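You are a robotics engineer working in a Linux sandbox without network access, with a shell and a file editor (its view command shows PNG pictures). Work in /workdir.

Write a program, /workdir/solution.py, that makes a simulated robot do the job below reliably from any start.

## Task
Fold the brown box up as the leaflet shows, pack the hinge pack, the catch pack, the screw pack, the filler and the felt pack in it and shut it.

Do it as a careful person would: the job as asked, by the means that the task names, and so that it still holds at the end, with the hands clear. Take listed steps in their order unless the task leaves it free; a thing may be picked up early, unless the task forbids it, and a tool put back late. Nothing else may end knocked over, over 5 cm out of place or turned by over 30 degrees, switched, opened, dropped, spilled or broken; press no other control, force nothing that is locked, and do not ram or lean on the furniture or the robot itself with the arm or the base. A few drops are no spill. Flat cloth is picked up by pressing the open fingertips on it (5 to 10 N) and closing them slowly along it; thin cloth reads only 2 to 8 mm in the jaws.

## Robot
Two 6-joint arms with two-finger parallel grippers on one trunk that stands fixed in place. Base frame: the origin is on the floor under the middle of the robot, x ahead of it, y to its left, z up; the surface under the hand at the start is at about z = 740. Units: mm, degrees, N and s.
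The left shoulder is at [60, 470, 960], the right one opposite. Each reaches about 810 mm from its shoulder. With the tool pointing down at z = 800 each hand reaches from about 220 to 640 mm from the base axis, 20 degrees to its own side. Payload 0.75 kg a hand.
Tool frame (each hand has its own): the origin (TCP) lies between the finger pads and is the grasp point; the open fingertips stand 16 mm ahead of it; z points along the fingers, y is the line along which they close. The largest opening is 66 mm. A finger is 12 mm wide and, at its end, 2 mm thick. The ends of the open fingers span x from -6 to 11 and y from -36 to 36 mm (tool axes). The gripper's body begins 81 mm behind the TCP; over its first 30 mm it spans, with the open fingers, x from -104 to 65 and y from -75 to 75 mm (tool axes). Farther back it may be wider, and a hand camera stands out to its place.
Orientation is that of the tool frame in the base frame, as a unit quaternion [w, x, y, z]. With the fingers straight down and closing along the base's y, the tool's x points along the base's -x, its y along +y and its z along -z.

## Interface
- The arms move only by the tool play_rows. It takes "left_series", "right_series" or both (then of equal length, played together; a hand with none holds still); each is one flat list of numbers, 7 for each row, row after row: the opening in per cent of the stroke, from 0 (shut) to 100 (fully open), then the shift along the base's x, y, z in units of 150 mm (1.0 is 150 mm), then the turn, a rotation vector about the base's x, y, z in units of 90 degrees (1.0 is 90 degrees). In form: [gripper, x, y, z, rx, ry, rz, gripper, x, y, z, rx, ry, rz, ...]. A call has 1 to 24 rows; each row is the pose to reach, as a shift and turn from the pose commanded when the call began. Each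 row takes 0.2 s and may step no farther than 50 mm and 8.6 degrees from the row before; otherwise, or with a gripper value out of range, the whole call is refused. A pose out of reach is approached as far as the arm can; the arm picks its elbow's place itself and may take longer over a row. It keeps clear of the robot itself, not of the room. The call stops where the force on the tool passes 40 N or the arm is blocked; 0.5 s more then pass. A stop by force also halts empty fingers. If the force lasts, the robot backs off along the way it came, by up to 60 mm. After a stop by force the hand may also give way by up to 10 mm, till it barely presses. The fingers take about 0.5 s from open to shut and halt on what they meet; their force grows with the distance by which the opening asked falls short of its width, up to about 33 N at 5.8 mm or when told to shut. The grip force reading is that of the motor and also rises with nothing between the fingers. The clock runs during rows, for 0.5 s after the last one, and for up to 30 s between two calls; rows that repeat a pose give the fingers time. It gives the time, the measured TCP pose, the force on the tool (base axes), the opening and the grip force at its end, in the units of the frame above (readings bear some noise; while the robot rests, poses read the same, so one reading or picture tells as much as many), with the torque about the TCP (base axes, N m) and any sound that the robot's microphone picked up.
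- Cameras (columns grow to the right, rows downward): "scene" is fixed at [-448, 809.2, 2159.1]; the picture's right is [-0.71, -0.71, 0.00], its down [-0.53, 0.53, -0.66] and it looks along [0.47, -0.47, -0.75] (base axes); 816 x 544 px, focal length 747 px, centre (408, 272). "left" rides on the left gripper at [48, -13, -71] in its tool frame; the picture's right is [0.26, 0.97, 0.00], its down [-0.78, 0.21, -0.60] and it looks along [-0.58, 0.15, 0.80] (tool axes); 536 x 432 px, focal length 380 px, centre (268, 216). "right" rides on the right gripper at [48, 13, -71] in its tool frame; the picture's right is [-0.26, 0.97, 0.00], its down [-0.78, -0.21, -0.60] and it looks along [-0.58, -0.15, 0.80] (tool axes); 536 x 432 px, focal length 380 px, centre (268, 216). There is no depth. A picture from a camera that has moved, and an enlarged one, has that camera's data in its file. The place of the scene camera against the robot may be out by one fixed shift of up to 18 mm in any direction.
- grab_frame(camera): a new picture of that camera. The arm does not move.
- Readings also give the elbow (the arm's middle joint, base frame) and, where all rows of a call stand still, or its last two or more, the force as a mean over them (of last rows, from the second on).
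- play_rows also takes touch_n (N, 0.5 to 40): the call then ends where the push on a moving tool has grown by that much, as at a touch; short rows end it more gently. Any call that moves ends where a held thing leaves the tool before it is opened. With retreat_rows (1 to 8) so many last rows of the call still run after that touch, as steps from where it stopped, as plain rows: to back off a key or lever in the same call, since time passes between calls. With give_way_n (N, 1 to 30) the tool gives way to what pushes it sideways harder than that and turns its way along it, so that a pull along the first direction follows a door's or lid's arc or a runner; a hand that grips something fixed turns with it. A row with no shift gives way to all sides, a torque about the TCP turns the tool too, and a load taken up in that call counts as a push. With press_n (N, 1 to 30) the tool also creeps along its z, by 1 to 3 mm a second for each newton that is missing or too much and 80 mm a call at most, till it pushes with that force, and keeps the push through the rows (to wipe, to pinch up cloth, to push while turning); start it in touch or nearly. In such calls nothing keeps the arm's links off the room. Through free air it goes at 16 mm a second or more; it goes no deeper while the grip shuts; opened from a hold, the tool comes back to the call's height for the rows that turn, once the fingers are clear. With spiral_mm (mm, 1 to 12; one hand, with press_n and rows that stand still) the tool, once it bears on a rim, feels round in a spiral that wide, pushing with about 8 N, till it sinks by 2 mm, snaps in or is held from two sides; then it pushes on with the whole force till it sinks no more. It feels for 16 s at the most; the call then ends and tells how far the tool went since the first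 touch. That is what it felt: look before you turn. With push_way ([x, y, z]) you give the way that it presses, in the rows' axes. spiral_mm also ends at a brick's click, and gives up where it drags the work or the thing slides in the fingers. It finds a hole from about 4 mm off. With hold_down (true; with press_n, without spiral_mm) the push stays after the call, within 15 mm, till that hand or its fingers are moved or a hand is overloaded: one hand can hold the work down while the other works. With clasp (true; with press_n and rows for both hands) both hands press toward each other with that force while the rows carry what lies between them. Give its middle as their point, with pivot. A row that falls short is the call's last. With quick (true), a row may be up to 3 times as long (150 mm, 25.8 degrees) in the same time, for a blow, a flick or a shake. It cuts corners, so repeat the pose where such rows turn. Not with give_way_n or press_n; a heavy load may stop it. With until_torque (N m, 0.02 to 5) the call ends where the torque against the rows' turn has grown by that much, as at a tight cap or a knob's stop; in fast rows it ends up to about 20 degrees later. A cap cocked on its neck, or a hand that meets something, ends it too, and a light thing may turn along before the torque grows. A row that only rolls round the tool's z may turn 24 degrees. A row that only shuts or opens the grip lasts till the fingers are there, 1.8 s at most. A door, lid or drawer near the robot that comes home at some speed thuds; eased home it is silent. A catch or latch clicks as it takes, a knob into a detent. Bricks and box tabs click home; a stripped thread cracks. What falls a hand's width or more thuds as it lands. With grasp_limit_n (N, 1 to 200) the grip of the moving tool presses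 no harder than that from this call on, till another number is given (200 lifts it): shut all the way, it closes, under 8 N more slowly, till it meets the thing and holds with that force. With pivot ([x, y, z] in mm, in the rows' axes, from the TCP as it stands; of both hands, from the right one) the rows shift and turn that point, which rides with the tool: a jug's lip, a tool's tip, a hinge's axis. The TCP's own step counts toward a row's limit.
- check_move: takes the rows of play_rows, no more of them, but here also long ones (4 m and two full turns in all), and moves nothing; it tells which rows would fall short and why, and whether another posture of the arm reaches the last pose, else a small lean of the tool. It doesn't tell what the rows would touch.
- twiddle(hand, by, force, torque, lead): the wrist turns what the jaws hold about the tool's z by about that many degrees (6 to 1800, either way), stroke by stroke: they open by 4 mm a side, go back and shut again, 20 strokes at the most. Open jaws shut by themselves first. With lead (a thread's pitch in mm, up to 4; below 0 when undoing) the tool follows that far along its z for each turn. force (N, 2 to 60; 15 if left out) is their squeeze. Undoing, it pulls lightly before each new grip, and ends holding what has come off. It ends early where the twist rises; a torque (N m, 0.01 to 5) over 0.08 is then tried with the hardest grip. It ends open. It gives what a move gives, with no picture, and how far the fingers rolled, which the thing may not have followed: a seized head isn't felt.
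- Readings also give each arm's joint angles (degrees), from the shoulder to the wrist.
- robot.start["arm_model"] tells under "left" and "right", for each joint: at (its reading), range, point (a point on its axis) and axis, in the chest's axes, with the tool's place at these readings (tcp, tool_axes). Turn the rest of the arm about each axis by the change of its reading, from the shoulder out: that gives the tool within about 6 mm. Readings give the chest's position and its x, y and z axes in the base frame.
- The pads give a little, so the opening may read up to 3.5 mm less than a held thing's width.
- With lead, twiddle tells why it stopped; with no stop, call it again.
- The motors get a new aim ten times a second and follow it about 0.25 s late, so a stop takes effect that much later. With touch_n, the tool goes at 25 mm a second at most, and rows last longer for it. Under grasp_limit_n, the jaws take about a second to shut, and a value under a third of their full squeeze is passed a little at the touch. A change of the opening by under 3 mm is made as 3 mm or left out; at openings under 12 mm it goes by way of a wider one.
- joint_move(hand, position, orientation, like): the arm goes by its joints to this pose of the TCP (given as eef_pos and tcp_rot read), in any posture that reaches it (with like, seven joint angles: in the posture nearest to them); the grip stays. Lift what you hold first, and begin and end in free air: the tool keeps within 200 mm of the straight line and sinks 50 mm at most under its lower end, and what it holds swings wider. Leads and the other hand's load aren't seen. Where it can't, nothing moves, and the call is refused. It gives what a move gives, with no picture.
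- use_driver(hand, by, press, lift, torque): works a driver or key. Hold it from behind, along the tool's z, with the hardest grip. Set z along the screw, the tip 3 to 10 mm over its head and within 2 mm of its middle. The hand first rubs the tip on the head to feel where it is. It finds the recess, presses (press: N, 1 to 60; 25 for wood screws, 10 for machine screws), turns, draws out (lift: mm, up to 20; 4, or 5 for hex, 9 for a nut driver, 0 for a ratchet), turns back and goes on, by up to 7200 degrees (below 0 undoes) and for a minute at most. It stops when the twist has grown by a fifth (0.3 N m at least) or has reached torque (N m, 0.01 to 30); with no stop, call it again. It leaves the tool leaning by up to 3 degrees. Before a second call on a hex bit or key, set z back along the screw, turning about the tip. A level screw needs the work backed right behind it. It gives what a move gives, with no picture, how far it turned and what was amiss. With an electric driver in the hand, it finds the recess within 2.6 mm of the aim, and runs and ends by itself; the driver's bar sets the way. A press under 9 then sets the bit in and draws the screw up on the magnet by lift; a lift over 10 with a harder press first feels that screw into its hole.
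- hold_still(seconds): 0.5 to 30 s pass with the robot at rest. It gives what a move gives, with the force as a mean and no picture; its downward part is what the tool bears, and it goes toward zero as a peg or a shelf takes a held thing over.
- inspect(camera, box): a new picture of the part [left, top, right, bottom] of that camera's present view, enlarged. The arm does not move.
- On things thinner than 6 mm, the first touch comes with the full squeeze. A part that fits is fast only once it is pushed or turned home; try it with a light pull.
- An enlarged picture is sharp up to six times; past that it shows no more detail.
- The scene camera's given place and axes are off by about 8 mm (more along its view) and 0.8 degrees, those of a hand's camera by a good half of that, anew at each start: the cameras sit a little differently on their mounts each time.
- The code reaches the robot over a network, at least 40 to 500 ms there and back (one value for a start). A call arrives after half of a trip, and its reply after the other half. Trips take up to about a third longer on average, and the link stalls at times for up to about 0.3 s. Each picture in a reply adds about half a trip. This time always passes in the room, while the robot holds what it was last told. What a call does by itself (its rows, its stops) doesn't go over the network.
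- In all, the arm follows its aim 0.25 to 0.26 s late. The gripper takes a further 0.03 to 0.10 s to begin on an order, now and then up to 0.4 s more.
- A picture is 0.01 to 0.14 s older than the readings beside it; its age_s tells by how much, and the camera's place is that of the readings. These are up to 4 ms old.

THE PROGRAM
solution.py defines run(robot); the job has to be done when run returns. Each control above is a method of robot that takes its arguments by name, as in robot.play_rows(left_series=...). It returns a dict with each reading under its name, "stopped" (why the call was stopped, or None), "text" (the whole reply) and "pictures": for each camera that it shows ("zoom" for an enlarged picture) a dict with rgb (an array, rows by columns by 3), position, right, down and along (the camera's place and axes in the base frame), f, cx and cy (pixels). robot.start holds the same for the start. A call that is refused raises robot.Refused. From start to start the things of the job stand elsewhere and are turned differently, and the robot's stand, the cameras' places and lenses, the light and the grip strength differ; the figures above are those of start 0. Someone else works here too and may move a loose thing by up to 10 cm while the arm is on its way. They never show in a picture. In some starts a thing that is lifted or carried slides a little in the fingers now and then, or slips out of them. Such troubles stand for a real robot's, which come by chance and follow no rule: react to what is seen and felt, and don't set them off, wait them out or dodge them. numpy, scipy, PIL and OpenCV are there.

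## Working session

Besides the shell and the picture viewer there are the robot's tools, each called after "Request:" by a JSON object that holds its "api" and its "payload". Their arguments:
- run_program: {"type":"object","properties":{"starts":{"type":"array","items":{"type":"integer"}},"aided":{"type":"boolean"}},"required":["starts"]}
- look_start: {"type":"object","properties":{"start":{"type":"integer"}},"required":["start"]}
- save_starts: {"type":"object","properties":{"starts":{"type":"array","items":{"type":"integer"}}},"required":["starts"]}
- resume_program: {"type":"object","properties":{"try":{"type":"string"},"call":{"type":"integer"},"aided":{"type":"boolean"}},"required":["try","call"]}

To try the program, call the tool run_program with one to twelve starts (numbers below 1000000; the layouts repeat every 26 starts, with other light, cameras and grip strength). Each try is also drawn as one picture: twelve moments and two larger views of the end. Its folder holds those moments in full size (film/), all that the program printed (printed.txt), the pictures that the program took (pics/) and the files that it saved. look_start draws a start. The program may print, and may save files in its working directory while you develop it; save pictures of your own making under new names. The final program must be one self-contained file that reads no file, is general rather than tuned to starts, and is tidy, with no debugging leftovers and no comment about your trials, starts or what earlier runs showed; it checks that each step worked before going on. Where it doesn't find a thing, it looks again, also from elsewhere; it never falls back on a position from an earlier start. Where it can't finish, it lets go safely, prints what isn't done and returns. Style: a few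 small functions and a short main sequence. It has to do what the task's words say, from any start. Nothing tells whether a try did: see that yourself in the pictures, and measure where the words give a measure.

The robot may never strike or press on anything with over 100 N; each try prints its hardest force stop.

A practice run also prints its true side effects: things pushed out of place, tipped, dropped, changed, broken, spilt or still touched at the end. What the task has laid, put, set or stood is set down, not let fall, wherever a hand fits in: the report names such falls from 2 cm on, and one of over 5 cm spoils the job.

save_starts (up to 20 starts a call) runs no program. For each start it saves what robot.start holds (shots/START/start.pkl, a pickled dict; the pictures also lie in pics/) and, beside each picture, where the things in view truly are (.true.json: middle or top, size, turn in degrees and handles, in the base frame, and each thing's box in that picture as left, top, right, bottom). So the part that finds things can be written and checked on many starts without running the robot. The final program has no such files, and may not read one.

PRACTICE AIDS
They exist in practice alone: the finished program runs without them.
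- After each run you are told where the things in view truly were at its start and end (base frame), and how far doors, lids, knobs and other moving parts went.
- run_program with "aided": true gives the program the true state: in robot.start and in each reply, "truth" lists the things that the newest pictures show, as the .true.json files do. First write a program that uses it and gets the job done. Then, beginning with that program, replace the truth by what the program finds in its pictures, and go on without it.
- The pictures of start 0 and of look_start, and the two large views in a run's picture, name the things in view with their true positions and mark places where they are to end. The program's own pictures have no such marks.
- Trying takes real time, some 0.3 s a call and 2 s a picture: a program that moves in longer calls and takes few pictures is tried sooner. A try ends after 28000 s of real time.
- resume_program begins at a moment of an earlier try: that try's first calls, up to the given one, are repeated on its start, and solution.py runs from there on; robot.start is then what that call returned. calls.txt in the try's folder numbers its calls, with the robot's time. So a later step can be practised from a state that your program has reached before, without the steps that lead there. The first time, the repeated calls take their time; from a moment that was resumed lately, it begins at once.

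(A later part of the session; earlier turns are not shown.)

```bash
cd /workdir && cat src/e_moves.py src/f_tray.py src/g_lid.py | grep -v '#dev$'
```

```text
# ---------------------------------------------------------------- ways of handling card

def lowest(R, y=0):
    """The corner of a fingertip that meets the table first."""
    return (10 if R[2, 0] < -0.08 else -2 if R[2, 0] > 0.08 else 4, y, 16)


def hold(cell, hand, x, y, R, force, over=110, level=3):
    """Come from the height over and press with shut fingers on card that lies at this level."""
    def at(z, **more):
        return cell.at((x, y, z), R, lowest(R), **more)

    cell.move(free=True, **{hand: [at(over, gap=0), at(level + 11)]})
    cell.settle(hand, within=2)
    cell.move(8, **{hand: [at(level), at(level, force=-1.15 * force * UP)]})
    cell.bear(force, hand)


class Edge:
    """A crease, the free edge beyond it, and an open hand whose outer finger works on that edge."""

    def __init__(self, cell, hand, name, spot, reach, R):
        self.cell, self.hand, self.name, self.reach, self.R = cell, hand, name, reach, R
        self.outward = np.array([*PANELS[name].outward, 0.0])
        self.crease = np.array([*np.where(self.outward[:2], PANELS[name].crease, spot), 1.5])
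        self.outer, self.gap, self.low = np.sign(R[:, 1] @ self.outward), 66, 2

    def tip(self):
        return lowest(self.R, self.outer * self.gap / 2)

    def at(self, angle, scoop=6, radius=0, drop=0, push=0, lift=0):
        """The outer fingertip at the edge, tipped by scoop, pushing along the card and lifting across it."""
        c, s = cos_sin(angle)
        along, across = c * self.outward + s * UP, c * UP - s * self.outward
        point = self.crease + (self.reach + radius) * along - 1.2 * across - drop * UP
        R = spin(scoop * np.cross(UP, self.outward)) @ self.R
        return self.cell.at(point, R, self.tip(), self.gap, lift * across - push * along)

    def found(self):
        """The fingertip's angle and distance from the crease."""
        tip = self.cell.where(self.hand, self.tip()) - self.crease
        return np.degrees(np.arctan2(tip[2], tip @ self.outward)), np.hypot(tip[2], tip @ self.outward)

    def move(self, ways, step=24):
        self.cell.against(self.hand, ways, step)

    def come_down(self, scoop, height):
        self.cell.move(free=True, **{self.hand: [self.at(0, scoop, 8, -height), self.at(0, scoop, 8, -10)]})
        self.cell.settle(self.hand)

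    def pry(self, lift, path):
        """Raise the edge off the table by the pad's friction, along a path of (angle, scoop, radius, push)."""
        (_, scoop, _, push), low = path[0], self.low
        self.move([self.at(0, scoop, 6, -2), self.at(0, scoop, 6, low, lift=-1), self.at(0, scoop, 0, low, 2, -1),
                   self.at(0, scoop, 0, low, push, -1), self.at(0, scoop, 0, low - 1, push)], 4)
        if self.found()[1] < self.reach - 13:  # the fingertip went over the edge
            self.low += 2
        self.follow(lift, path)

    def follow(self, lift, path):
        """Carry the edge on along such a path."""
        self.move([self.at(a, k, radius, push=push, lift=lift * min(1, a / 10)) for a, k, radius, push in path], 4)

    def drop(self, angle, scoop):
        """Let a raised edge spring back, and draw the finger away from it."""
        self.move([self.at(0.7 * angle, scoop, push=3, lift=1), self.at(0.5 * angle, scoop, 11)], 6)

    def bend_over(self, top, force, seconds):
        """From under the raised edge push the panel over to top, let its crease set there, and ease it back."""
        self.move([self.at(0, 6, 10, -25), self.at(0, 6, 8, -6)], 12)
        self.move([self.at(a, drop=drop, push=push, lift=lift) for a, drop, push, lift in
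                   ((22, 13, 0, 0), (22, 13, 9, 1), (32, 13, 8, 3), (45, 12, 5, 4), (60, 11, 2, 4))], 6)
        ways = []
        for a in np.arange(64, top + 2, 4):
            self.gap = np.interp(a, (60, 84), (66, 30))
            radius, lift = np.interp(a, (100, top), (-13, -8)), np.interp(a, (top - 25, top), (4, force))
            ways.append(self.at(a, radius=radius, lift=lift))
        self.move(ways, 8)
        for _ in range(seconds // 2):
            force = np.clip(force + 0.7 * (top - self.found()[0]), 3, 18)
            self.move([self.at(top, radius=-8, lift=force)] * 6)
        self.move([self.at(a - 4, radius=-6) for a in np.linspace(top - 6, 0.45 * top, 6)], 10)
        self.cell.rise(55, self.hand)


def crease_up(edge):
    """Pry a short panel up, so that it stays clear of the table. A small first lift lets the pad bite deeper."""
    path = [(a, 6, 0, np.interp(a, (20, 27, 50), (22, 20, 8))) for a in (5, 10, 15, 20, 27, 35, 43, 50)]
    edge.come_down(6, 90)
    for count in (2, 5, 5, 5):
        edge.pry(5, path[:count])
        if count > 2 and edge.found()[1] > edge.reach - 8:
            edge.follow(5, path[count:])
            return edge.drop(50, 6)
        edge.drop(path[count - 1][0], 6)


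def check_grip(cell, hand, low, high, what):
    if not low < cell.opening(hand) < high:
        raise Trouble(f"{what} is not between the fingers")


def on_front(cell, z=25, tilt=0, **more):
    """The left hand astride the rolled front wall, with the tray tilted forward about that wall's foot."""
    T, foot = spin([-tilt, 0, 0]), np.array([0, 103, 0])
    return cell.at(foot + T @ (0, -5, z), T @ tool(0, 0), **more)


def pinch_front(cell):
    cell.move(free=True, left=[on_front(cell, 110, gap=40), on_front(cell, 65)])
    cell.settle("left", within=1.5)
    cell.move(12, free=True, left=[on_front(cell)])
    cell.move(left=[Way(gap=0)] * 3)
    check_grip(cell, "left", 5, 13, "the front wall")


def shifting(cell, x, y):
    """Move the box's frame, step by step, until it stands square at this place."""
    start, goal = (cell.centre, rz(cell.yaw)), (np.array([x, y, TABLE]), np.eye(3))
    for share in (0.1, 0.3, 0.55, 0.8, 1):
        cell.centre, B = between(start, goal, share)
        cell.yaw = rotvec(B)[2]
        yield


def drag(cell, x, y):
    """Pull the formed tray by its front wall until it stands square at this place."""
    pinch_front(cell)
    cell.move(10, left=[on_front(cell) for _ in shifting(cell, x, y)])
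    release(cell, "left")


def release(cell, hand, gap=40, height=85):
    cell.move(**{hand: [Way(force=(0, 0, 0))]})
    cell.move(**{hand: [Way(gap=gap)] * 3})
    cell.rise(height, hand)
# ---------------------------------------------------------------- steps 2 to 5: the tray

def slide(cell, x, y):
    """Press on both ends of what lies flat of the blank, and push it until it lies square at this place."""
    front_end = 0, 180 if cell.angles["front"] < 10 else -10
    lid_end = np.clip(420 - cell.place((0, -364, 0))[0], -20, 25), -364
    spots = {"left": (front_end, tool(-85, 22)), "right": (lid_end, tool(60, -15))}

    def both(height, **more):
        return {hand: cell.at((*spot, height), R, lowest(R), **more) for hand, (spot, R) in spots.items()}

    cell.move(free=True, **{hand: [both(110, gap=0)[hand], both(12)[hand]] for hand in SIDE})
    cell.move(8, **{hand: [way, Way(force=-15 * UP)] for hand, way in both(3).items()})
    for _ in shifting(cell, x, y):
        cell.move(10, **{hand: [way] for hand, way in both(3).items()})
        cell.bear(13, *SIDE, urge=0.5, rounds=1)
    cell.bear(13, *SIDE, urge=0.6, rounds=5)
    cell.rise(110, *SIDE)


def fold_side(cell, s):
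    """Step 2: one hand holds the base while the other bends a side wall so far over that it springs back upright."""
    hand, t = ("left", 1) if s < 0 else ("right", -1)
    R, holder = (tool(-90, 28), tool(80, 42)) if s < 0 else (tool(90, 42), tool(-85, 42))
    edge = Edge(cell, hand, ("side", s), 25 if s < 0 else -50, 53.5, R)
    spot = (20, 0) if s < 0 else (-5, -20)
    cell.move(**{hand: [edge.at(0, 6, 8, -120)], OTHER[hand]: [cell.at((*spot, 130), holder)]})
    hold(cell, OTHER[hand], *spot, holder, 24)
    crease_up(edge)
    cell.rise(10, OTHER[hand])
    hold(cell, OTHER[hand], -20 * s, -40 * t, holder, 21, 20)
    edge.crease[1] = 45 * t
    edge.bend_over(150, 11, 14)
    cell.rise(110, OTHER[hand])


def on_side(s, height, y, inward=0, angle=85):
    """A point on a side wall that stands almost upright."""
    R, shift = panel_frame(("side", s), {("side", s): angle})
    return R @ [s * (101.5 + height), y, inward] + shift


def fold_ear(cell, s, t):
    """Step 3: one hand pinches the side wall while the other's shut fingers sweep its ear round."""
    hand = "left" if t > 0 else "right"
    other, holder = OTHER[hand], spin([0, 5 * s, 0]) @ tool(90 * t, 41)

    def sweep(angle, radius=42, height=36):
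        c, n = cos_sin(angle)
        y = 98.2 + radius * c + 1.5 * n + 6 * np.clip(4 * n, -1, 1)
        inward = radius * n - 1.5 * c - 9 * np.clip(4 * c, -1, 1)
        return cell.at(on_side(s, height, t * y, inward), tool(-90 * t, 28), gap=0)

    cell.move(free=True, **{other: [cell.at(on_side(s, 90, -50 * t), holder, gap=33)], hand: [sweep(-50, 56, 90)]})
    cell.move(15, free=True, **{other: [cell.at(on_side(s, 34, -20 * t), holder)], hand: [sweep(-50, 56)]})
    cell.settle(*SIDE, within=1.5)
    cell.move(**{other: [Way(gap=0)] * 3 + [Way(force=-8 * UP)]})
    check_grip(cell, other, 0.5, 6, "the side wall")
    cell.move(8, **{hand: [sweep(a, np.interp(a, (-30, 15, 45), (54, 46, 42))) for a in np.linspace(-30, 154, 13)]})
    cell.wait(8)
    cell.move(10, **{hand: [sweep(a) for a in (130, 110, 90, 72)]})
    cell.move(**{other: [cell.at(on_side(s, 34, -20 * t, 0, 90), tool(90 * t, 41), force=(0, 0, 0))] * 2})
    cell.move(**{other: [Way(gap=33)] * 2})
    cell.rise(60, *SIDE)


def tilted(angle):
    """Fingers that close along y and lean toward +y."""
    return spin([angle, 0, 0]) @ tool(0, 0)


def pry_front(cell):
    """Lift the long front strip by its edge, far enough for a gap to stay under it."""
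    edge = Edge(cell, "left", "front", 0, 111, tool(0, 0))
    edge.come_down(10, 90)
    edge.pry(3.5, [(2, 10, 0, 22), (4.5, 12, 0, 20), (8, 18, 0, 16)])
    edge.drop(8, 25)
    edge.pry(3.5, [(2, 28, 0, 15), (4.5, 30, 0, 11), (10, 33, -1, 7), (16, 38, -2, 5), (24, 44, -4, 3),
                   (33, 48, -7, 1), (45, 50, -12, 0), (60, 50, -18, 0), (75, 45, -20, 0)])
    edge.move([edge.at(a, 45, radius) for a, radius in ((60, -20), (45, -18), (30, -10), (15, 12))], 12)
    cell.move(left=[cell.at((0, 245, 60), tilted(-45)), Way(gap=0), Way()])


def raise_front(cell):
    """Go under the raised front wall with shut fingers and push it upright."""
    cell.move(8, left=[cell.at(point, tilted(-42)) for point in ((0, 226, 22), (0, 222, 8), (0, 200, 7))])
    spots = [outside("inner", 0, 188, {"front": angle}, 1) for angle in np.linspace(12, 90, 8)]
    cell.against("left", [cell.at(point, tilted(-42), force=2.5 * inward) for point, inward in spots], 12)


def raise_curled_front(cell):
    """Push a front wall that has sprung back from the roll upright, with one finger above its inner wall."""
    def at(y, z):
        return cell.at((0, y, z), tilted(-35), (4, 31, 16), 60)

    cell.move(free=True, left=[at(200, 110), at(200, 33)])
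    cell.against("left", [at(103, 33)], 8)


def roll_front(cell, start):
    """Roll the inner wall over the ears, until the left hand stands astride both walls."""
    def push_over(angle):
        """The leading fingertip on the inner wall, and the other finger clear of the front wall's top."""
        lean = np.interp(angle, (15, 60, 90, 120), (42, 25, 15, 0))
        gap = np.interp(angle, (10, 30, 60, 90), (0, 22, 54, 46))
        spot = np.interp(angle, (30, 90, 150), (188, 195, 208))
        top, (c, s) = min(90, 0.75 * angle), cos_sin(angle)
        point = outside("inner", 0, spot, {"front": 90, "top": top, "inner": angle - top})[0]
        force = (0, -max(7 * c, 0) - 3 * (angle < 100), -7 * s)
        return cell.at(point, tilted(-lean), (4, -gap / 2 - 1, 16), gap, force)

    for angles in np.arange(start + 5, 151, 5).reshape(-1, 5):
        cell.angles.update(front=50, top=0.4 * angles[0], inner=0.25 * angles[0])  # how it rests if let go here
        cell.against("left", [push_over(a) for a in angles], 8)


def close_roll(cell, height, gap):
    """Pinch the foot of both walls. The tabs rub on the base, so the pinch twists to lift the inner wall."""
    cell.move(left=[Way(gap=gap)] * 2)
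    for push in (3, 7, 11, 15):
        cell.against("left", [on_front(cell, height, -3, force=-push * UP), Way()], 6)
        if cell.where("left")[2] < height + 2:
            break
    cell.move(left=[Way(force=(0, 0, 0))])
    cell.move(left=[Way(gap=0)] * 6)
    for tilt in (2, 7, 12, 17):
        if cell.opening("left") > 11:
            cell.move(left=[on_front(cell, height, tilt)] * 3)
    cell.move(left=[on_front(cell, height)] * 3)
    return cell.opening("left") < 11


def press_tabs(cell):
    """Press the roll down beside the left hand's pinch, harder and harder, until the tabs click."""
    def at(x, y, z, **more):
        return cell.at((x, y, z), tool(20, 43, -90), **more)

    cell.move(limit=13, left=[Way(force=-4 * UP)] * 3)
    cell.rise(110, "right")
    cell.move(right=[at(-84, -20, 120)])
    cell.move(free=True, right=[at(-89, 80, 100), at(-74, 97, 68)])
    cell.settle("right")
    cell.move(4, right=[at(-74, 97, 58, force=-3 * UP), Way(force=-20 * UP)])
    for push in range(24, 49, 4):
        if cell.pressing("right") < 32 and not cell.clicked:
            cell.move(right=[Way(force=-push * UP)] * 2)
    for gap in (0, 20, 0):
        cell.move(limit=200, left=[Way(gap=gap)] * 4)
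    cell.move(4, right=[Way(force=(0, 0, 0)), at(-78, 97, 68)])
    cell.move(right=[Way(gap=14)] * 3 + [at(-105, 85, 95), at(-80, -60, 130)])
    release(cell, "left")


def fold_front(cell):
    """Steps 4 and 5: stand the front wall up, roll it over the ears and click its tabs home."""
    if cell.is_tray():
        return
    cell.clicked = False
    cell.move(left=[cell.at((0, 190, 125), tool(0, 0))], right=[cell.at((0, -45, 120), tool(80, 35))])
    hold(cell, "right", 0, -45, tool(80, 35), 22)
    if cell.angles["top"] + cell.angles["inner"] < 50:
        pry_front(cell)
        raise_front(cell)
        roll_front(cell, 0)
    else:
        raise_curled_front(cell)
        roll_front(cell, 100)
    cell.bear(13, "right")
    if not any(close_roll(cell, height, gap) for height, gap in ((10, 44), (8, 36), (7, 36), (7, 30))):
        raise Trouble("the roll does not close")
    check_grip(cell, "left", 7, 11, "the rolled wall")
    press_tabs(cell)
    if not cell.clicked:
        raise Trouble("the tabs did not click")


def press_rim(cell):
    """Press the top of the rolled wall flat, which seats the tabs fully."""
    hold(cell, "left", 0, 100, tool(-90, 0), 26, over=130, level=57)
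    cell.wait(8)
    cell.rise(80, "left")
# ---------------------------------------------------------------- steps 6 to 8: the lid

def behind(angle, radius):
    """A point at this angle above the table and this distance from the back wall's crease."""
    c, s = cos_sin(angle)
    return np.array([0, -101.5 - radius * c, 1.5 + radius * s])


def hold_tray(cell):
    hold(cell, "left", 0, -25, tool(-90, 42), 19)


def flatten_lid(cell):
    """With the tray held, press the lid on the table until its creases let it lie there; then let both go."""
    cell.move(right=[cell.at((0, -330, 190), tool(0, 0))])
    hold(cell, "right", 0, -190, tool(0, 0), 10, 130)
    cell.wait(8)
    cell.rise(120, "right")
    cell.rise(100, "left")


def raise_lid(cell):
    """Step 6: stand the back wall and the lid up, then lay them back to work on the lid's wings and flap."""
    def by_flap(angle, pull=0, gap=0, radius=282):
        force = pull * (behind(angle, 1) - behind(angle, 0))
        return cell.at(behind(angle, radius), tilted(np.clip(80 - angle, 8, 62)), (4, 0, 0), gap, force)

    if cell.angles["back"] + cell.angles["lid"] > 5:
        hold_tray(cell)
        flatten_lid(cell)
    pinch_front(cell)
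    cell.move(8, left=[on_front(cell, tilt=9)], right=[by_flap(25, 0, 66, 350), by_flap(11, 0, 66, 335)])
    cell.move(10, free=True, right=[by_flap(11, 0, 66, 280), by_flap(14, 0, 66, 280)])
    cell.move(right=[Way(gap=0)] * 3)
    check_grip(cell, "right", 0.5, 8, "the lid's flap")
    release(cell, "left")
    hold_tray(cell)
    for a, pull in ((17, 5), (17, 10), (22, 10), (28, 10), (35, 10), (45, 8), (55, 8), (70, 6), (80, 6), (90, 6)):
        cell.against("right", [by_flap(a, pull)], 15)
    check_grip(cell, "right", 0.5, 8, "the lid's flap")
    for a in (70, 55, 40, 25, 15, 12):
        cell.against("right", [by_flap(a, 6)], 20)
    cell.against("right", [by_flap(12)])
    cell.move(right=[Way(gap=50)] * 3)
    cell.move(12, right=[by_flap(15, 0, 50), by_flap(18, 0, 50, 335)])
    cell.rise(70, "right")
    flatten_lid(cell)


def fold_wing(cell, s):
    """Step 7: bend a wing so far over that it springs back to lean a little inward."""
    edge = Edge(cell, "right", ("wing", s), -262, 45, tool(90, 28 if s < 0 else 42))
    cell.move(right=[edge.at(0, 6, 8, -120)], left=[cell.at((0, -150, 130), tool(-90, 42))])
    hold(cell, "left", -25 * s, -235, tool(-90, 42), 24, 130)
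    crease_up(edge)
    edge.bend_over(160, 6, 12)
    cell.rise(120, "left")


def fold_flap(cell):
    """Step 7: crease the flap, which is bent the rest of the way as the lid comes down."""
    edge = Edge(cell, "right", "flap", -15, 45.2, tool(0, 25))
    cell.move(right=[edge.at(0, 6, 8, -120)], left=[cell.at((0, -150, 130), tool(-90, 42))])
    hold(cell, "left", 5, -255, tool(-90, 45), 24, 130)
    crease_up(edge)
    edge.bend_over(112, 5, 4)
    cell.rise(120, "left")


def swing_lid_up(cell):
    """Get under the lid and push it up, while the left hand keeps the box from sliding."""
    def under(angle, radius, lean):
        return cell.at(behind(angle, radius), tilted(lean), gap=0)

    def backstop(y, z, **more):
        return cell.at((0, y, z), tilted(-55), **more)

    flat = cell.angles["back"] + cell.angles["lid"] < 14
    cell.move(right=[under(35, 345, 55), under(20, 350, 60), under(7.5, 310, 63)])
    if flat:
        pinch_front(cell)
        cell.move(8, left=[on_front(cell, tilt=10)])
    cell.move(10, right=[under(9.5, 230, 63), under(20, 230, 72)])
    if flat:
        cell.move(8, left=[on_front(cell)])
        release(cell, "left", 30, 52)
    else:
        cell.move(left=[backstop(190, 110)])
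    cell.move(12, left=[backstop(130, 75), backstop(118, 46, gap=0), backstop(104, 46)])
    for stroke in ((20, 230, 72), (35, 228, 72), (50, 222, 72), (65, 210, 70), (72, 165, 65), (72, 112, 62)):
        cell.move(12, right=[under(*stroke)])


def on_hinge(cell, lid, back=89, push=0):
    """The right hand astride the lid's crease: the upper fingertip on the lid, the lower behind the back wall."""
    point = outside("lid", 0, -211, {"back": back, "lid": lid})[0]
    lean = min(np.degrees(np.arccos((point[1] + 105) / 66)), 62)
    return cell.at(point, tilted(lean), (4, 34, 16), 66, (0, push, 0))


def tip_lid_over(cell):
    """Stand the back wall against the ears and bend the lid forward over the tray."""
    for lid, back in ((0, 72), (0, 72), (0, 85), (15, 89), (30, 89)):
        cell.move(6, right=[on_hinge(cell, lid, back)])
    cell.angles.update(back=70, lid=50)  # how it rests if let go from here on
    for lid in (40, 50, 58, 65):
        cell.move(6, right=[on_hinge(cell, lid, push=3)])


def tuck_flap(cell):
    """Bend the flap in behind the front wall as the lid comes down, and press the lid home."""
    def corner(lid, lean, gap=45, down=0, push=0, inset=43):
        """The left hand astride the flap's crease: one fingertip on the lid, the other in front of the flap."""
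        point = outside("lid", 0, inset - 347.8, {"back": 89, "lid": lid})[0]
        return cell.at(point, tilted(-lean), (4, -gap / 2 - 1, 16), gap, (0, -push, -down))

    cell.move(12, free=True, left=[cell.at((0, 150, 46), tilted(-55)), cell.at((0, 150, 180), tilted(-25), gap=45),
                                   corner(48, 0, inset=12)])
    cell.move(6, left=[corner(66, 0, down=1, inset=30)])
    for lid, lean, inset, push in ((67, 5, 35, 3), (68, 8, 40, 5), (69, 11, 45, 7), (75, 16, 45, 7), (82, 22, 44, 7)):
        cell.move(4, left=[corner(lid, lean, 45, 2, push, inset)], right=[on_hinge(cell, 65, push=push)])
    cell.move(6, left=[corner(82, 12, 45, 2)] + [corner(82, 5, 66, 2)] * 2, right=[on_hinge(cell, 65, push=1)])
    cell.move(5, left=[corner(91, 5, 66, 5)])
    cell.wait(10)


def shut(cell):
    """Step 8: swing the lid over, with its wings and its flap inside the walls."""
    swing_lid_up(cell)
    tip_lid_over(cell)
    tuck_flap(cell)
    cell.move(8, right=[Way(force=(0, 0, 0)), cell.at((0, -110, 100), tilted(30))])
    cell.rise(60, "left")
    cell.rise(100, "left", "right")
```

Request:
{"api": "run_program", "payload": {"starts": [193,261,263,265,267,271,272,273,276,277,282,283], "aided": false}}

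```text
start 193: the program ran to its end; ended at 1830 s after 937 calls; force stops 1, the hardest at 40 N; side effects: none; picture: runs/064_start193/film.png
truly, at the start (base frame, mm): brown box middle [449.0, -15.0, 741.0], turned -163.0 degrees; hinge pack middle [421.0, 401.0, 750.0], turned -51.0 degrees; brown box inside top [450.0, -17.0, 743.0], turned -163.0 degrees; catch pack middle [377.0, -456.0, 750.0], turned -89.0 degrees; screw pack middle [326.0, 285.0, 750.0], turned -136.0 degrees; filler middle [724.0, -305.0, 750.0], turned -132.0 degrees; felt pack middle [313.0, -398.0, 749.0], turned -97.0 degrees; brown box right back ear middle [363.0, -174.0, 741.0], turned to 0.0 degrees (shut 90.0, open 0.0); brown box front wall middle [413.0, 108.0, 741.0], turned to -0.0 degrees (shut 90.0, open 0.0); brown box wall top middle [404.0, 136.0, 741.0], turned to -0.0 degrees (shut 90.0, open 0.0); brown box inner wall middle [396.0, 165.0, 741.0], turned to 0.0 degrees (shut 90.0, open 0.0); brown box right side middle [327.0, -52.0, 741.0], turned to 0.0 degrees (shut 90.0, open 0.0); brown box right lid wing middle [409.0, -293.0, 741.0], turned to 0.0 degrees (shut 90.0, open 0.0); brown box back wall middle [486.0, -138.0, 741.0], turned to -0.0 degrees (shut 90.0, open 0.0); brown box lid middle [521.0, -256.0, 741.0], turned to 0.0 degrees (shut 90.0, open 0.0); brown box left front ear middle [536.0, 144.0, 741.0], turned to -0.0 degrees (shut 90.0, open 0.0)
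truly, at the end (base frame, mm): brown box wall top middle [390.0, 93.0, 795.0], turned to 89.7 degrees (shut 90.0, open 0.0); brown box front wall middle [390.0, 96.0, 768.0], turned to 89.5 degrees (shut 90.0, open 0.0); brown box back wall middle [390.0, -108.0, 768.0], turned to 88.9 degrees (shut 90.0, open 0.0); brown box inner wall middle [390.0, 90.0, 768.0], turned to 90.7 degrees (shut 90.0, open 0.0); brown box lid middle [390.0, -11.0, 792.0], turned to 92.7 degrees (shut 90.0, open 0.0); brown box left lid wing middle [484.0, -9.0, 771.0], turned to 98.3 degrees (shut 90.0, open 0.0); brown box left side middle [492.0, -6.0, 768.0], turned to 89.5 degrees (shut 90.0, open 0.0); brown box right lid wing middle [295.0, -8.0, 771.0], turned to 95.1 degrees (shut 90.0, open 0.0); brown box right side middle [288.0, -5.0, 768.0], turned to 89.5 degrees (shut 90.0, open 0.0)
truly, parts that move: brown box right back ear turns from 90 (shut) to 0 (open) degrees: 0 at the start, -34.1 to 148.6 on the way, 89.5 at the end; brown box front wall turns from 90 (shut) to 0 (open) degrees: -0 at the start, -0 to 90.7 on the way, 89.5 at the end; brown box wall top turns from 90 (shut) to 0 (open) degrees: -0 at the start, -0.4 to 98.2 on the way, 89.7 at the end; brown box inner wall turns from 90 (shut) to 0 (open) degrees: 0 at the start, -0.3 to 111.3 on the way, 90.7 at the end; brown box right side turns from 90 (shut) to 0 (open) degrees: 0 at the start, 0 to 148.3 on the way, 89.5 at the end; brown box right lid wing turns from 90 (shut) to 0 (open) degrees: 0 at the start, 0 to 159.5 on the way, 95.1 at the end; brown box back wall turns from 90 (shut) to 0 (open) degrees: -0 at the start, -0.3 to 90.5 on the way, 88.9 at the end; brown box lid turns from 90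 (shut) to 0 (open) degrees: 0 at the start, -2.2 to 92.7 on the way, 92.7 at the end
While trying to move the catch pack aside: the catch pack is not between the fingers
While trying to fold the far side: stopped in row 3 (left hand): the force on the tool passed its limit at 40 N (the readings are from after the stop); the commanded pose is now the measured one

start 261: the program ran to its end; ended at 1517 s after 747 calls; force stops 0; side effects: none; picture: runs/064_start261/film.png
truly, at the start (base frame, mm): brown box middle [407.0, 13.0, 741.0], turned 170.0 degrees; hinge pack middle [354.0, 287.0, 750.0], turned 129.0 degrees; brown box inside top [407.0, 12.0, 743.0], turned 170.0 degrees; catch pack middle [364.0, -473.0, 750.0], turned -135.0 degrees; screw pack middle [477.0, 304.0, 750.0], turned -156.0 degrees; filler middle [455.0, -459.0, 750.0], turned 169.0 degrees; felt pack middle [325.0, -393.0, 749.0], turned 177.0 degrees; brown box lid middle [361.0, -234.0, 741.0], turned to 0.0 degrees (shut 90.0, open 0.0); brown box right side middle [281.0, 37.0, 741.0], turned to 0.0 degrees (shut 90.0, open 0.0); brown box right lid wing middle [245.0, -216.0, 741.0], turned to 0.0 degrees (shut 90.0, open 0.0); brown box back wall middle [384.0, -113.0, 741.0], turned to -0.0 degrees (shut 90.0, open 0.0); brown box lid flap middle [340.0, -350.0, 741.0], turned to 0.0 degrees (shut 90.0, open 0.0); brown box left lid wing middle [477.0, -259.0, 741.0], turned to 0.0 degrees (shut 90.0, open 0.0); brown box right back ear middle [258.0, -89.0, 741.0], turned to 0.0 degrees (shut 90.0, open 0.0); brown box right front ear middle [304.0, 162.0, 741.0], turned to -0.0 degrees (shut 90.0, open 0.0); brown box left back ear middle [510.0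, -135.0, 741.0], turned to 0.0 degrees (shut 90.0, open 0.0)
truly, at the end (base frame, mm): brown box wall top middle [389.0, 94.0, 795.0], turned to 89.7 degrees (shut 90.0, open 0.0); brown box front wall middle [389.0, 97.0, 768.0], turned to 89.5 degrees (shut 90.0, open 0.0); brown box back wall middle [385.0, -107.0, 768.0], turned to 87.8 degrees (shut 90.0, open 0.0); brown box inner wall middle [389.0, 90.0, 768.0], turned to 90.8 degrees (shut 90.0, open 0.0); brown box lid middle [387.0, -12.0, 791.0], turned to 94.2 degrees (shut 90.0, open 0.0); brown box left lid wing middle [480.0, -11.0, 770.0], turned to 100.3 degrees (shut 90.0, open 0.0); brown box right lid wing middle [292.0, -7.0, 770.0], turned to 96.2 degrees (shut 90.0, open 0.0); brown box left side middle [489.0, -7.0, 768.0], turned to 89.6 degrees (shut 90.0, open 0.0); brown box right side middle [285.0, -3.0, 768.0], turned to 89.6 degrees (shut 90.0, open 0.0)
truly, parts that move: brown box lid turns from 90 (shut) to 0 (open) degrees: 0 at the start, -2.4 to 94.2 on the way, 94.2 at the end; brown box right side turns from 90 (shut) to 0 (open) degrees: 0 at the start, 0 to 148.5 on the way, 89.6 at the end; brown box right lid wing turns from 90 (shut) to 0 (open) degrees: 0 at the start, 0 to 161.2 on the way, 96.2 at the end; brown box back wall turns from 90 (shut) to 0 (open) degrees: -0 at the start, -0.4 to 90.5 on the way, 87.8 at the end; brown box lid flap turns from 90 (shut) to 0 (open) degrees: 0 at the start, -9.2 to 112.1 on the way, 84.2 at the end; brown box left lid wing turns from 90 (shut) to 0 (open) degrees: 0 at the start, 0 to 167.9 on the way, 100.3 at the end; brown box right back ear turns from 90 (shut) to 0 (open) degrees: 0 at the start, -35.2 to 144.7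 on the way, 89.5 at the end; brown box right front ear turns from 90 (shut) to 0 (open) degrees: -0 at the start, -35.2 to 146.4 on the way, 89.6 at the end

start 263: the program ran to its end; ended at 1522 s after 858 calls; force stops 0; side effects: none; picture: runs/064_start263/film.png
truly, at the start (base frame, mm): brown box middle [443.0, 4.0, 741.0], turned -163.0 degrees; hinge pack middle [336.0, 322.0, 750.0], turned -19.0 degrees; brown box inside top [444.0, 2.0, 743.0], turned -163.0 degrees; catch pack middle [391.0, -407.0, 750.0], turned 102.0 degrees; screw pack middle [468.0, 445.0, 750.0], turned -107.0 degrees; filler middle [684.0, -393.0, 750.0], turned -176.0 degrees; felt pack middle [316.0, -300.0, 749.0], turned 162.0 degrees; brown box right lid wing middle [404.0, -274.0, 741.0], turned to 0.0 degrees (shut 90.0, open 0.0); brown box right back ear middle [358.0, -155.0, 741.0], turned to 0.0 degrees (shut 90.0, open 0.0); brown box right front ear middle [284.0, 89.0, 741.0], turned to -0.0 degrees (shut 90.0, open 0.0); brown box lid middle [516.0, -237.0, 741.0], turned to 0.0 degrees (shut 90.0, open 0.0); brown box back wall middle [480.0, -119.0, 741.0], turned to -0.0 degrees (shut 90.0, open 0.0); brown box front wall middle [406.0, 127.0, 741.0], turned to -0.0 degrees (shut 90.0, open 0.0); brown box wall top middle [398.0, 155.0, 741.0], turned to -0.0 degrees (shut 90.0, open 0.0); brown box right side middle [321.0, -33.0, 741.0], turned to 0.0 degrees (shut 90.0, open 0.0); brown box inner wall middle [389.0, 184.0, 741.0], turned to 0.0 degrees (shut 90.0, open 0.0)
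truly, at the end (base frame, mm): brown box wall top middle [389.0, 98.0, 795.0], turned to 89.5 degrees (shut 90.0, open 0.0); brown box front wall middle [389.0, 101.0, 768.0], turned to 89.5 degrees (shut 90.0, open 0.0); brown box inner wall middle [389.0, 95.0, 768.0], turned to 91.0 degrees (shut 90.0, open 0.0); brown box back wall middle [392.0, -102.0, 768.0], turned to 89.5 degrees (shut 90.0, open 0.0); brown box lid middle [391.0, -6.0, 792.0], turned to 92.1 degrees (shut 90.0, open 0.0); brown box left lid wing middle [485.0, -2.0, 771.0], turned to 97.3 degrees (shut 90.0, open 0.0); brown box left side middle [492.0, 1.0, 768.0], turned to 89.4 degrees (shut 90.0, open 0.0); brown box right lid wing middle [296.0, -4.0, 771.0], turned to 95.5 degrees (shut 90.0, open 0.0); brown box right side middle [289.0, -2.0, 768.0], turned to 89.4 degrees (shut 90.0, open 0.0)
truly, parts that move: brown box right lid wing turns from 90 (shut) to 0 (open) degrees: 0 at the start, 0 to 160.4 on the way, 95.5 at the end; brown box right back ear turns from 90 (shut) to 0 (open) degrees: 0 at the start, -27.9 to 147.3 on the way, 89.6 at the end; brown box right front ear turns from 90 (shut) to 0 (open) degrees: -0 at the start, -27.9 to 145.1 on the way, 89.6 at the end; brown box lid turns from 90 (shut) to 0 (open) degrees: 0 at the start, -2.3 to 92.1 on the way, 92.1 at the end; brown box back wall turns from 90 (shut) to 0 (open) degrees: -0 at the start, -0.6 to 90.5 on the way, 89.5 at the end; brown box front wall turns from 90 (shut) to 0 (open) degrees: -0 at the start, -0 to 90.7 on the way, 89.5 at the end; brown box wall top turns from 90 (shut) to 0 (open) degrees: -0 at the start, -0.3 to 98.3 on the way, 89.5 at the end; brown box right side turns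 from 90 (shut) to 0 (open) degrees: 0 at the start, 0 to 146.4 on the way, 89.4 at the end
While trying to pack the filler: stopped in row 5 (right hand): the held thing left the tool; the commanded pose is now the measured one

start 265: the program ran to its end; ended at 1468 s after 711 calls; force stops 0; side effects: none; picture: runs/064_start265/film.png
truly, at the start (base frame, mm): brown box middle [412.0, 92.0, 741.0], turned 176.0 degrees; hinge pack middle [317.0, 453.0, 750.0], turned -11.0 degrees; brown box inside top [412.0, 90.0, 743.0], turned 176.0 degrees; catch pack middle [334.0, -372.0, 750.0], turned 124.0 degrees; screw pack middle [498.0, 400.0, 750.0], turned 179.0 degrees; filler middle [540.0, -317.0, 750.0], turned 50.0 degrees; felt pack middle [433.0, -365.0, 749.0], turned -45.0 degrees; brown box lid middle [396.0, -159.0, 741.0], turned to 0.0 degrees (shut 90.0, open 0.0); brown box lid flap middle [389.0, -277.0, 741.0], turned to 0.0 degrees (shut 90.0, open 0.0); brown box right lid wing middle [278.0, -155.0, 741.0], turned to 0.0 degrees (shut 90.0, open 0.0); brown box left lid wing middle [514.0, -170.0, 741.0], turned to 0.0 degrees (shut 90.0, open 0.0); brown box back wall middle [404.0, -36.0, 741.0], turned to -0.0 degrees (shut 90.0, open 0.0); brown box right back ear middle [276.0, -28.0, 741.0], turned to 0.0 degrees (shut 90.0, open 0.0); brown box left back ear middle [531.0, -44.0, 741.0], turned to 0.0 degrees (shut 90.0, open 0.0); brown box right front ear middle [292.0, 227.0, 741.0], turned to -0.0 degrees (shut 90.0, open 0.0); brown box right side middle [284.0, 100.0, 741.0], turned to 0.0 degrees (shut 90.0, open 0.0)
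truly, at the end (base frame, mm): brown box wall top middle [403.0, 97.0, 795.0], turned to 88.9 degrees (shut 90.0, open 0.0); brown box front wall middle [403.0, 101.0, 768.0], turned to 89.5 degrees (shut 90.0, open 0.0); brown box inner wall middle [403.0, 94.0, 769.0], turned to 91.5 degrees (shut 90.0, open 0.0); brown box back wall middle [404.0, -103.0, 768.0], turned to 89.5 degrees (shut 90.0, open 0.0); brown box lid middle [403.0, -6.0, 791.0], turned to 92.4 degrees (shut 90.0, open 0.0); brown box left side middle [505.0, 0.0, 768.0], turned to 89.5 degrees (shut 90.0, open 0.0); brown box right lid wing middle [309.0, -4.0, 770.0], turned to 96.7 degrees (shut 90.0, open 0.0); brown box right side middle [301.0, -2.0, 768.0], turned to 89.5 degrees (shut 90.0, open 0.0)
truly, parts that move: brown box lid turns from 90 (shut) to 0 (open) degrees: 0 at the start, -2.5 to 92.4 on the way, 92.4 at the end; brown box lid flap turns from 90 (shut) to 0 (open) degrees: 0 at the start, -9.6 to 118.4 on the way, 86.3 at the end; brown box right lid wing turns from 90 (shut) to 0 (open) degrees: 0 at the start, 0 to 161.9 on the way, 96.7 at the end; brown box left lid wing turns from 90 (shut) to 0 (open) degrees: 0 at the start, 0 to 166.9 on the way, 99.6 at the end; brown box back wall turns from 90 (shut) to 0 (open) degrees: -0 at the start, -0.4 to 90.5 on the way, 89.5 at the end; brown box right back ear turns from 90 (shut) to 0 (open) degrees: 0 at the start, -37.7 to 143.2 on the way, 89.6 at the end; brown box left back ear turns from 90 (shut) to 0 (open) degrees: 0 at the start, -17.7 to 142.5 on the way, 89.6 at the end; brown box right front ear turns from 90 (shut) to 0 (open) degrees: -0 at the start, -37.8 to 155 on the way, 89.6 at the end

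start 267: the program ran to its end; ended at 1370 s after 767 calls; force stops 0; side effects: none; picture: runs/064_start267/film.png
truly, at the start (base frame, mm): brown box middle [386.0, 116.0, 741.0], turned 174.0 degrees; hinge pack middle [409.0, 420.0, 750.0], turned 177.0 degrees; brown box inside top [386.0, 114.0, 743.0], turned 174.0 degrees; catch pack middle [625.0, -321.0, 750.0], turned 171.0 degrees; screw pack middle [538.0, 436.0, 750.0], turned 33.0 degrees; filler middle [660.0, -407.0, 750.0], turned 132.0 degrees; felt pack middle [303.0, -437.0, 749.0], turned -122.0 degrees; brown box lid flap middle [350.0, -252.0, 741.0], turned to 0.0 degrees (shut 90.0, open 0.0); brown box lid middle [362.0, -134.0, 741.0], turned to 0.0 degrees (shut 90.0, open 0.0); brown box left lid wing middle [479.0, -149.0, 741.0], turned to 0.0 degrees (shut 90.0, open 0.0); brown box right lid wing middle [244.0, -127.0, 741.0], turned to 0.0 degrees (shut 90.0, open 0.0); brown box back wall middle [373.0, -12.0, 741.0], turned to -0.0 degrees (shut 90.0, open 0.0); brown box right side middle [258.0, 128.0, 741.0], turned to 0.0 degrees (shut 90.0, open 0.0); brown box right front ear middle [271.0, 255.0, 741.0], turned to -0.0 degrees (shut 90.0, open 0.0); brown box left back ear middle [501.0, -24.0, 741.0], turned to 0.0 degrees (shut 90.0, open 0.0); brown box front wall middle [398.0, 243.0, 741.0], turned to -0.0 degrees (shut 90.0, open 0.0)
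truly, at the end (base frame, mm): brown box wall top middle [397.0, 97.0, 795.0], turned to 90.2 degrees (shut 90.0, open 0.0); brown box front wall middle [397.0, 101.0, 768.0], turned to 89.5 degrees (shut 90.0, open 0.0); brown box inner wall middle [397.0, 94.0, 768.0], turned to 90.3 degrees (shut 90.0, open 0.0); brown box back wall middle [397.0, -104.0, 768.0], turned to 87.8 degrees (shut 90.0, open 0.0); brown box lid middle [397.0, -8.0, 791.0], turned to 94.1 degrees (shut 90.0, open 0.0); brown box right lid wing middle [302.0, -6.0, 770.0], turned to 95.2 degrees (shut 90.0, open 0.0); leaflet middle [736.0, 142.0, 873.0], turned -80.0 degrees; brown box left side middle [499.0, -1.0, 768.0], turned to 89.6 degrees (shut 90.0, open 0.0); brown box right side middle [295.0, -2.0, 768.0], turned to 89.6 degrees (shut 90.0, open 0.0)
truly, parts that move: brown box lid flap turns from 90 (shut) to 0 (open) degrees: 0 at the start, -8.6 to 117.1 on the way, 84.3 at the end; brown box lid turns from 90 (shut) to 0 (open) degrees: 0 at the start, -2.5 to 94.1 on the way, 94.1 at the end; brown box left lid wing turns from 90 (shut) to 0 (open) degrees: 0 at the start, 0 to 168.4 on the way, 99.9 at the end; brown box right lid wing turns from 90 (shut) to 0 (open) degrees: 0 at the start, 0 to 160 on the way, 95.2 at the end; brown box back wall turns from 90 (shut) to 0 (open) degrees: -0 at the start, -0.5 to 90.5 on the way, 87.8 at the end; brown box right side turns from 90 (shut) to 0 (open) degrees: 0 at the start, 0 to 147.1 on the way, 89.6 at the end; brown box right front ear turns from 90 (shut) to 0 (open) degrees: -0 at the start, -28.8 to 150.1 on the way, 89.6 at the end; brown box left back ear turns from 90 (shut) to 0 (open) degrees: 0 at the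 start, -24 to 145.9 on the way, 89.5 at the end

start 271: the program ran to its end; ended at 1368 s after 746 calls; force stops 0; side effects: none; picture: runs/064_start271/film.png
truly, at the start (base frame, mm): brown box middle [449.0, -15.0, 741.0], turned -163.0 degrees; hinge pack middle [421.0, 401.0, 750.0], turned -51.0 degrees; brown box inside top [450.0, -17.0, 743.0], turned -163.0 degrees; catch pack middle [378.0, -456.0, 750.0], turned -89.0 degrees; screw pack middle [326.0, 285.0, 750.0], turned -136.0 degrees; filler middle [724.0, -305.0, 750.0], turned -132.0 degrees; felt pack middle [313.0, -398.0, 749.0], turned -97.0 degrees; brown box right front ear middle [290.0, 71.0, 741.0], turned to -0.0 degrees (shut 90.0, open 0.0); brown box wall top middle [404.0, 137.0, 741.0], turned to -0.0 degrees (shut 90.0, open 0.0); brown box front wall middle [413.0, 108.0, 741.0], turned to -0.0 degrees (shut 90.0, open 0.0); brown box inner wall middle [396.0, 165.0, 741.0], turned to 0.0 degrees (shut 90.0, open 0.0); brown box right back ear middle [363.0, -174.0, 741.0], turned to 0.0 degrees (shut 90.0, open 0.0); brown box right side middle [327.0, -52.0, 741.0], turned to 0.0 degrees (shut 90.0, open 0.0); brown box right lid wing middle [409.0, -293.0, 741.0], turned to 0.0 degrees (shut 90.0, open 0.0); brown box back wall middle [486.0, -138.0, 741.0], turned to -0.0 degrees (shut 90.0, open 0.0); brown box left front ear middle [536.0, 144.0, 741.0], turned to -0.0 degrees (shut 90.0, open 0.0)
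truly, at the end (base frame, mm): brown box wall top middle [395.0, 90.0, 795.0], turned to 89.8 degrees (shut 90.0, open 0.0); brown box back wall middle [393.0, -111.0, 768.0], turned to 87.8 degrees (shut 90.0, open 0.0); brown box front wall middle [395.0, 94.0, 768.0], turned to 89.5 degrees (shut 90.0, open 0.0); brown box inner wall middle [395.0, 87.0, 768.0], turned to 90.6 degrees (shut 90.0, open 0.0); brown box lid middle [394.0, -15.0, 791.0], turned to 94.2 degrees (shut 90.0, open 0.0); brown box right lid wing middle [299.0, -11.0, 770.0], turned to 95.2 degrees (shut 90.0, open 0.0); brown box left side middle [496.0, -9.0, 768.0], turned to 89.6 degrees (shut 90.0, open 0.0)
truly, parts that move: brown box right front ear turns from 90 (shut) to 0 (open) degrees: -0 at the start, -31.8 to 142.6 on the way, 89.6 at the end; brown box wall top turns from 90 (shut) to 0 (open) degrees: -0 at the start, -0.3 to 97.5 on the way, 89.8 at the end; brown box front wall turns from 90 (shut) to 0 (open) degrees: -0 at the start, -0 to 91 on the way, 89.5 at the end; brown box inner wall turns from 90 (shut) to 0 (open) degrees: 0 at the start, 0 to 110.2 on the way, 90.6 at the end; brown box right back ear turns from 90 (shut) to 0 (open) degrees: 0 at the start, -31.7 to 144.6 on the way, 89.5 at the end; brown box right side turns from 90 (shut) to 0 (open) degrees: 0 at the start, 0 to 147.7 on the way, 89.6 at the end; brown box right lid wing turns from 90 (shut) to 0 (open) degrees: 0 at the start, 0 to 160.7 on the way, 95.2 at the end; brown box back wall turns from 90 (shut) to 0 (open) degrees: -0 at the start, -0.3 to 90.5 on the way, 87.8 at the end

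start 272: the program ran to its end; ended at 1636 s after 751 calls; force stops 0; side effects: none; picture: runs/064_start272/film.png
truly, at the start (base frame, mm): brown box middle [363.0, -31.0, 741.0], turned 175.0 degrees; hinge pack middle [290.0, 309.0, 750.0], turned 56.0 degrees; brown box inside top [363.0, -33.0, 743.0], turned 175.0 degrees; catch pack middle [458.0, -492.0, 750.0], turned 64.0 degrees; screw pack middle [575.0, 332.0, 750.0], turned -131.0 degrees; filler middle [549.0, -555.0, 750.0], turned -7.0 degrees; felt pack middle [540.0, -446.0, 749.0], turned -6.0 degrees; brown box front wall middle [375.0, 96.0, 741.0], turned to -0.0 degrees (shut 90.0, open 0.0); brown box wall top middle [378.0, 126.0, 741.0], turned to -0.0 degrees (shut 90.0, open 0.0); brown box inner wall middle [380.0, 155.0, 741.0], turned to 0.0 degrees (shut 90.0, open 0.0); brown box right front ear middle [248.0, 108.0, 741.0], turned to -0.0 degrees (shut 90.0, open 0.0); brown box right side middle [236.0, -19.0, 741.0], turned to 0.0 degrees (shut 90.0, open 0.0); brown box left front ear middle [502.0, 84.0, 741.0], turned to -0.0 degrees (shut 90.0, open 0.0); brown box left side middle [491.0, -43.0, 741.0], turned to 0.0 degrees (shut 90.0, open 0.0); brown box lid middle [340.0, -281.0, 741.0], turned to 0.0 degrees (shut 90.0, open 0.0); brown box back wall middle [351.0, -159.0, 741.0], turned to -0.0 degrees (shut 90.0, open 0.0)
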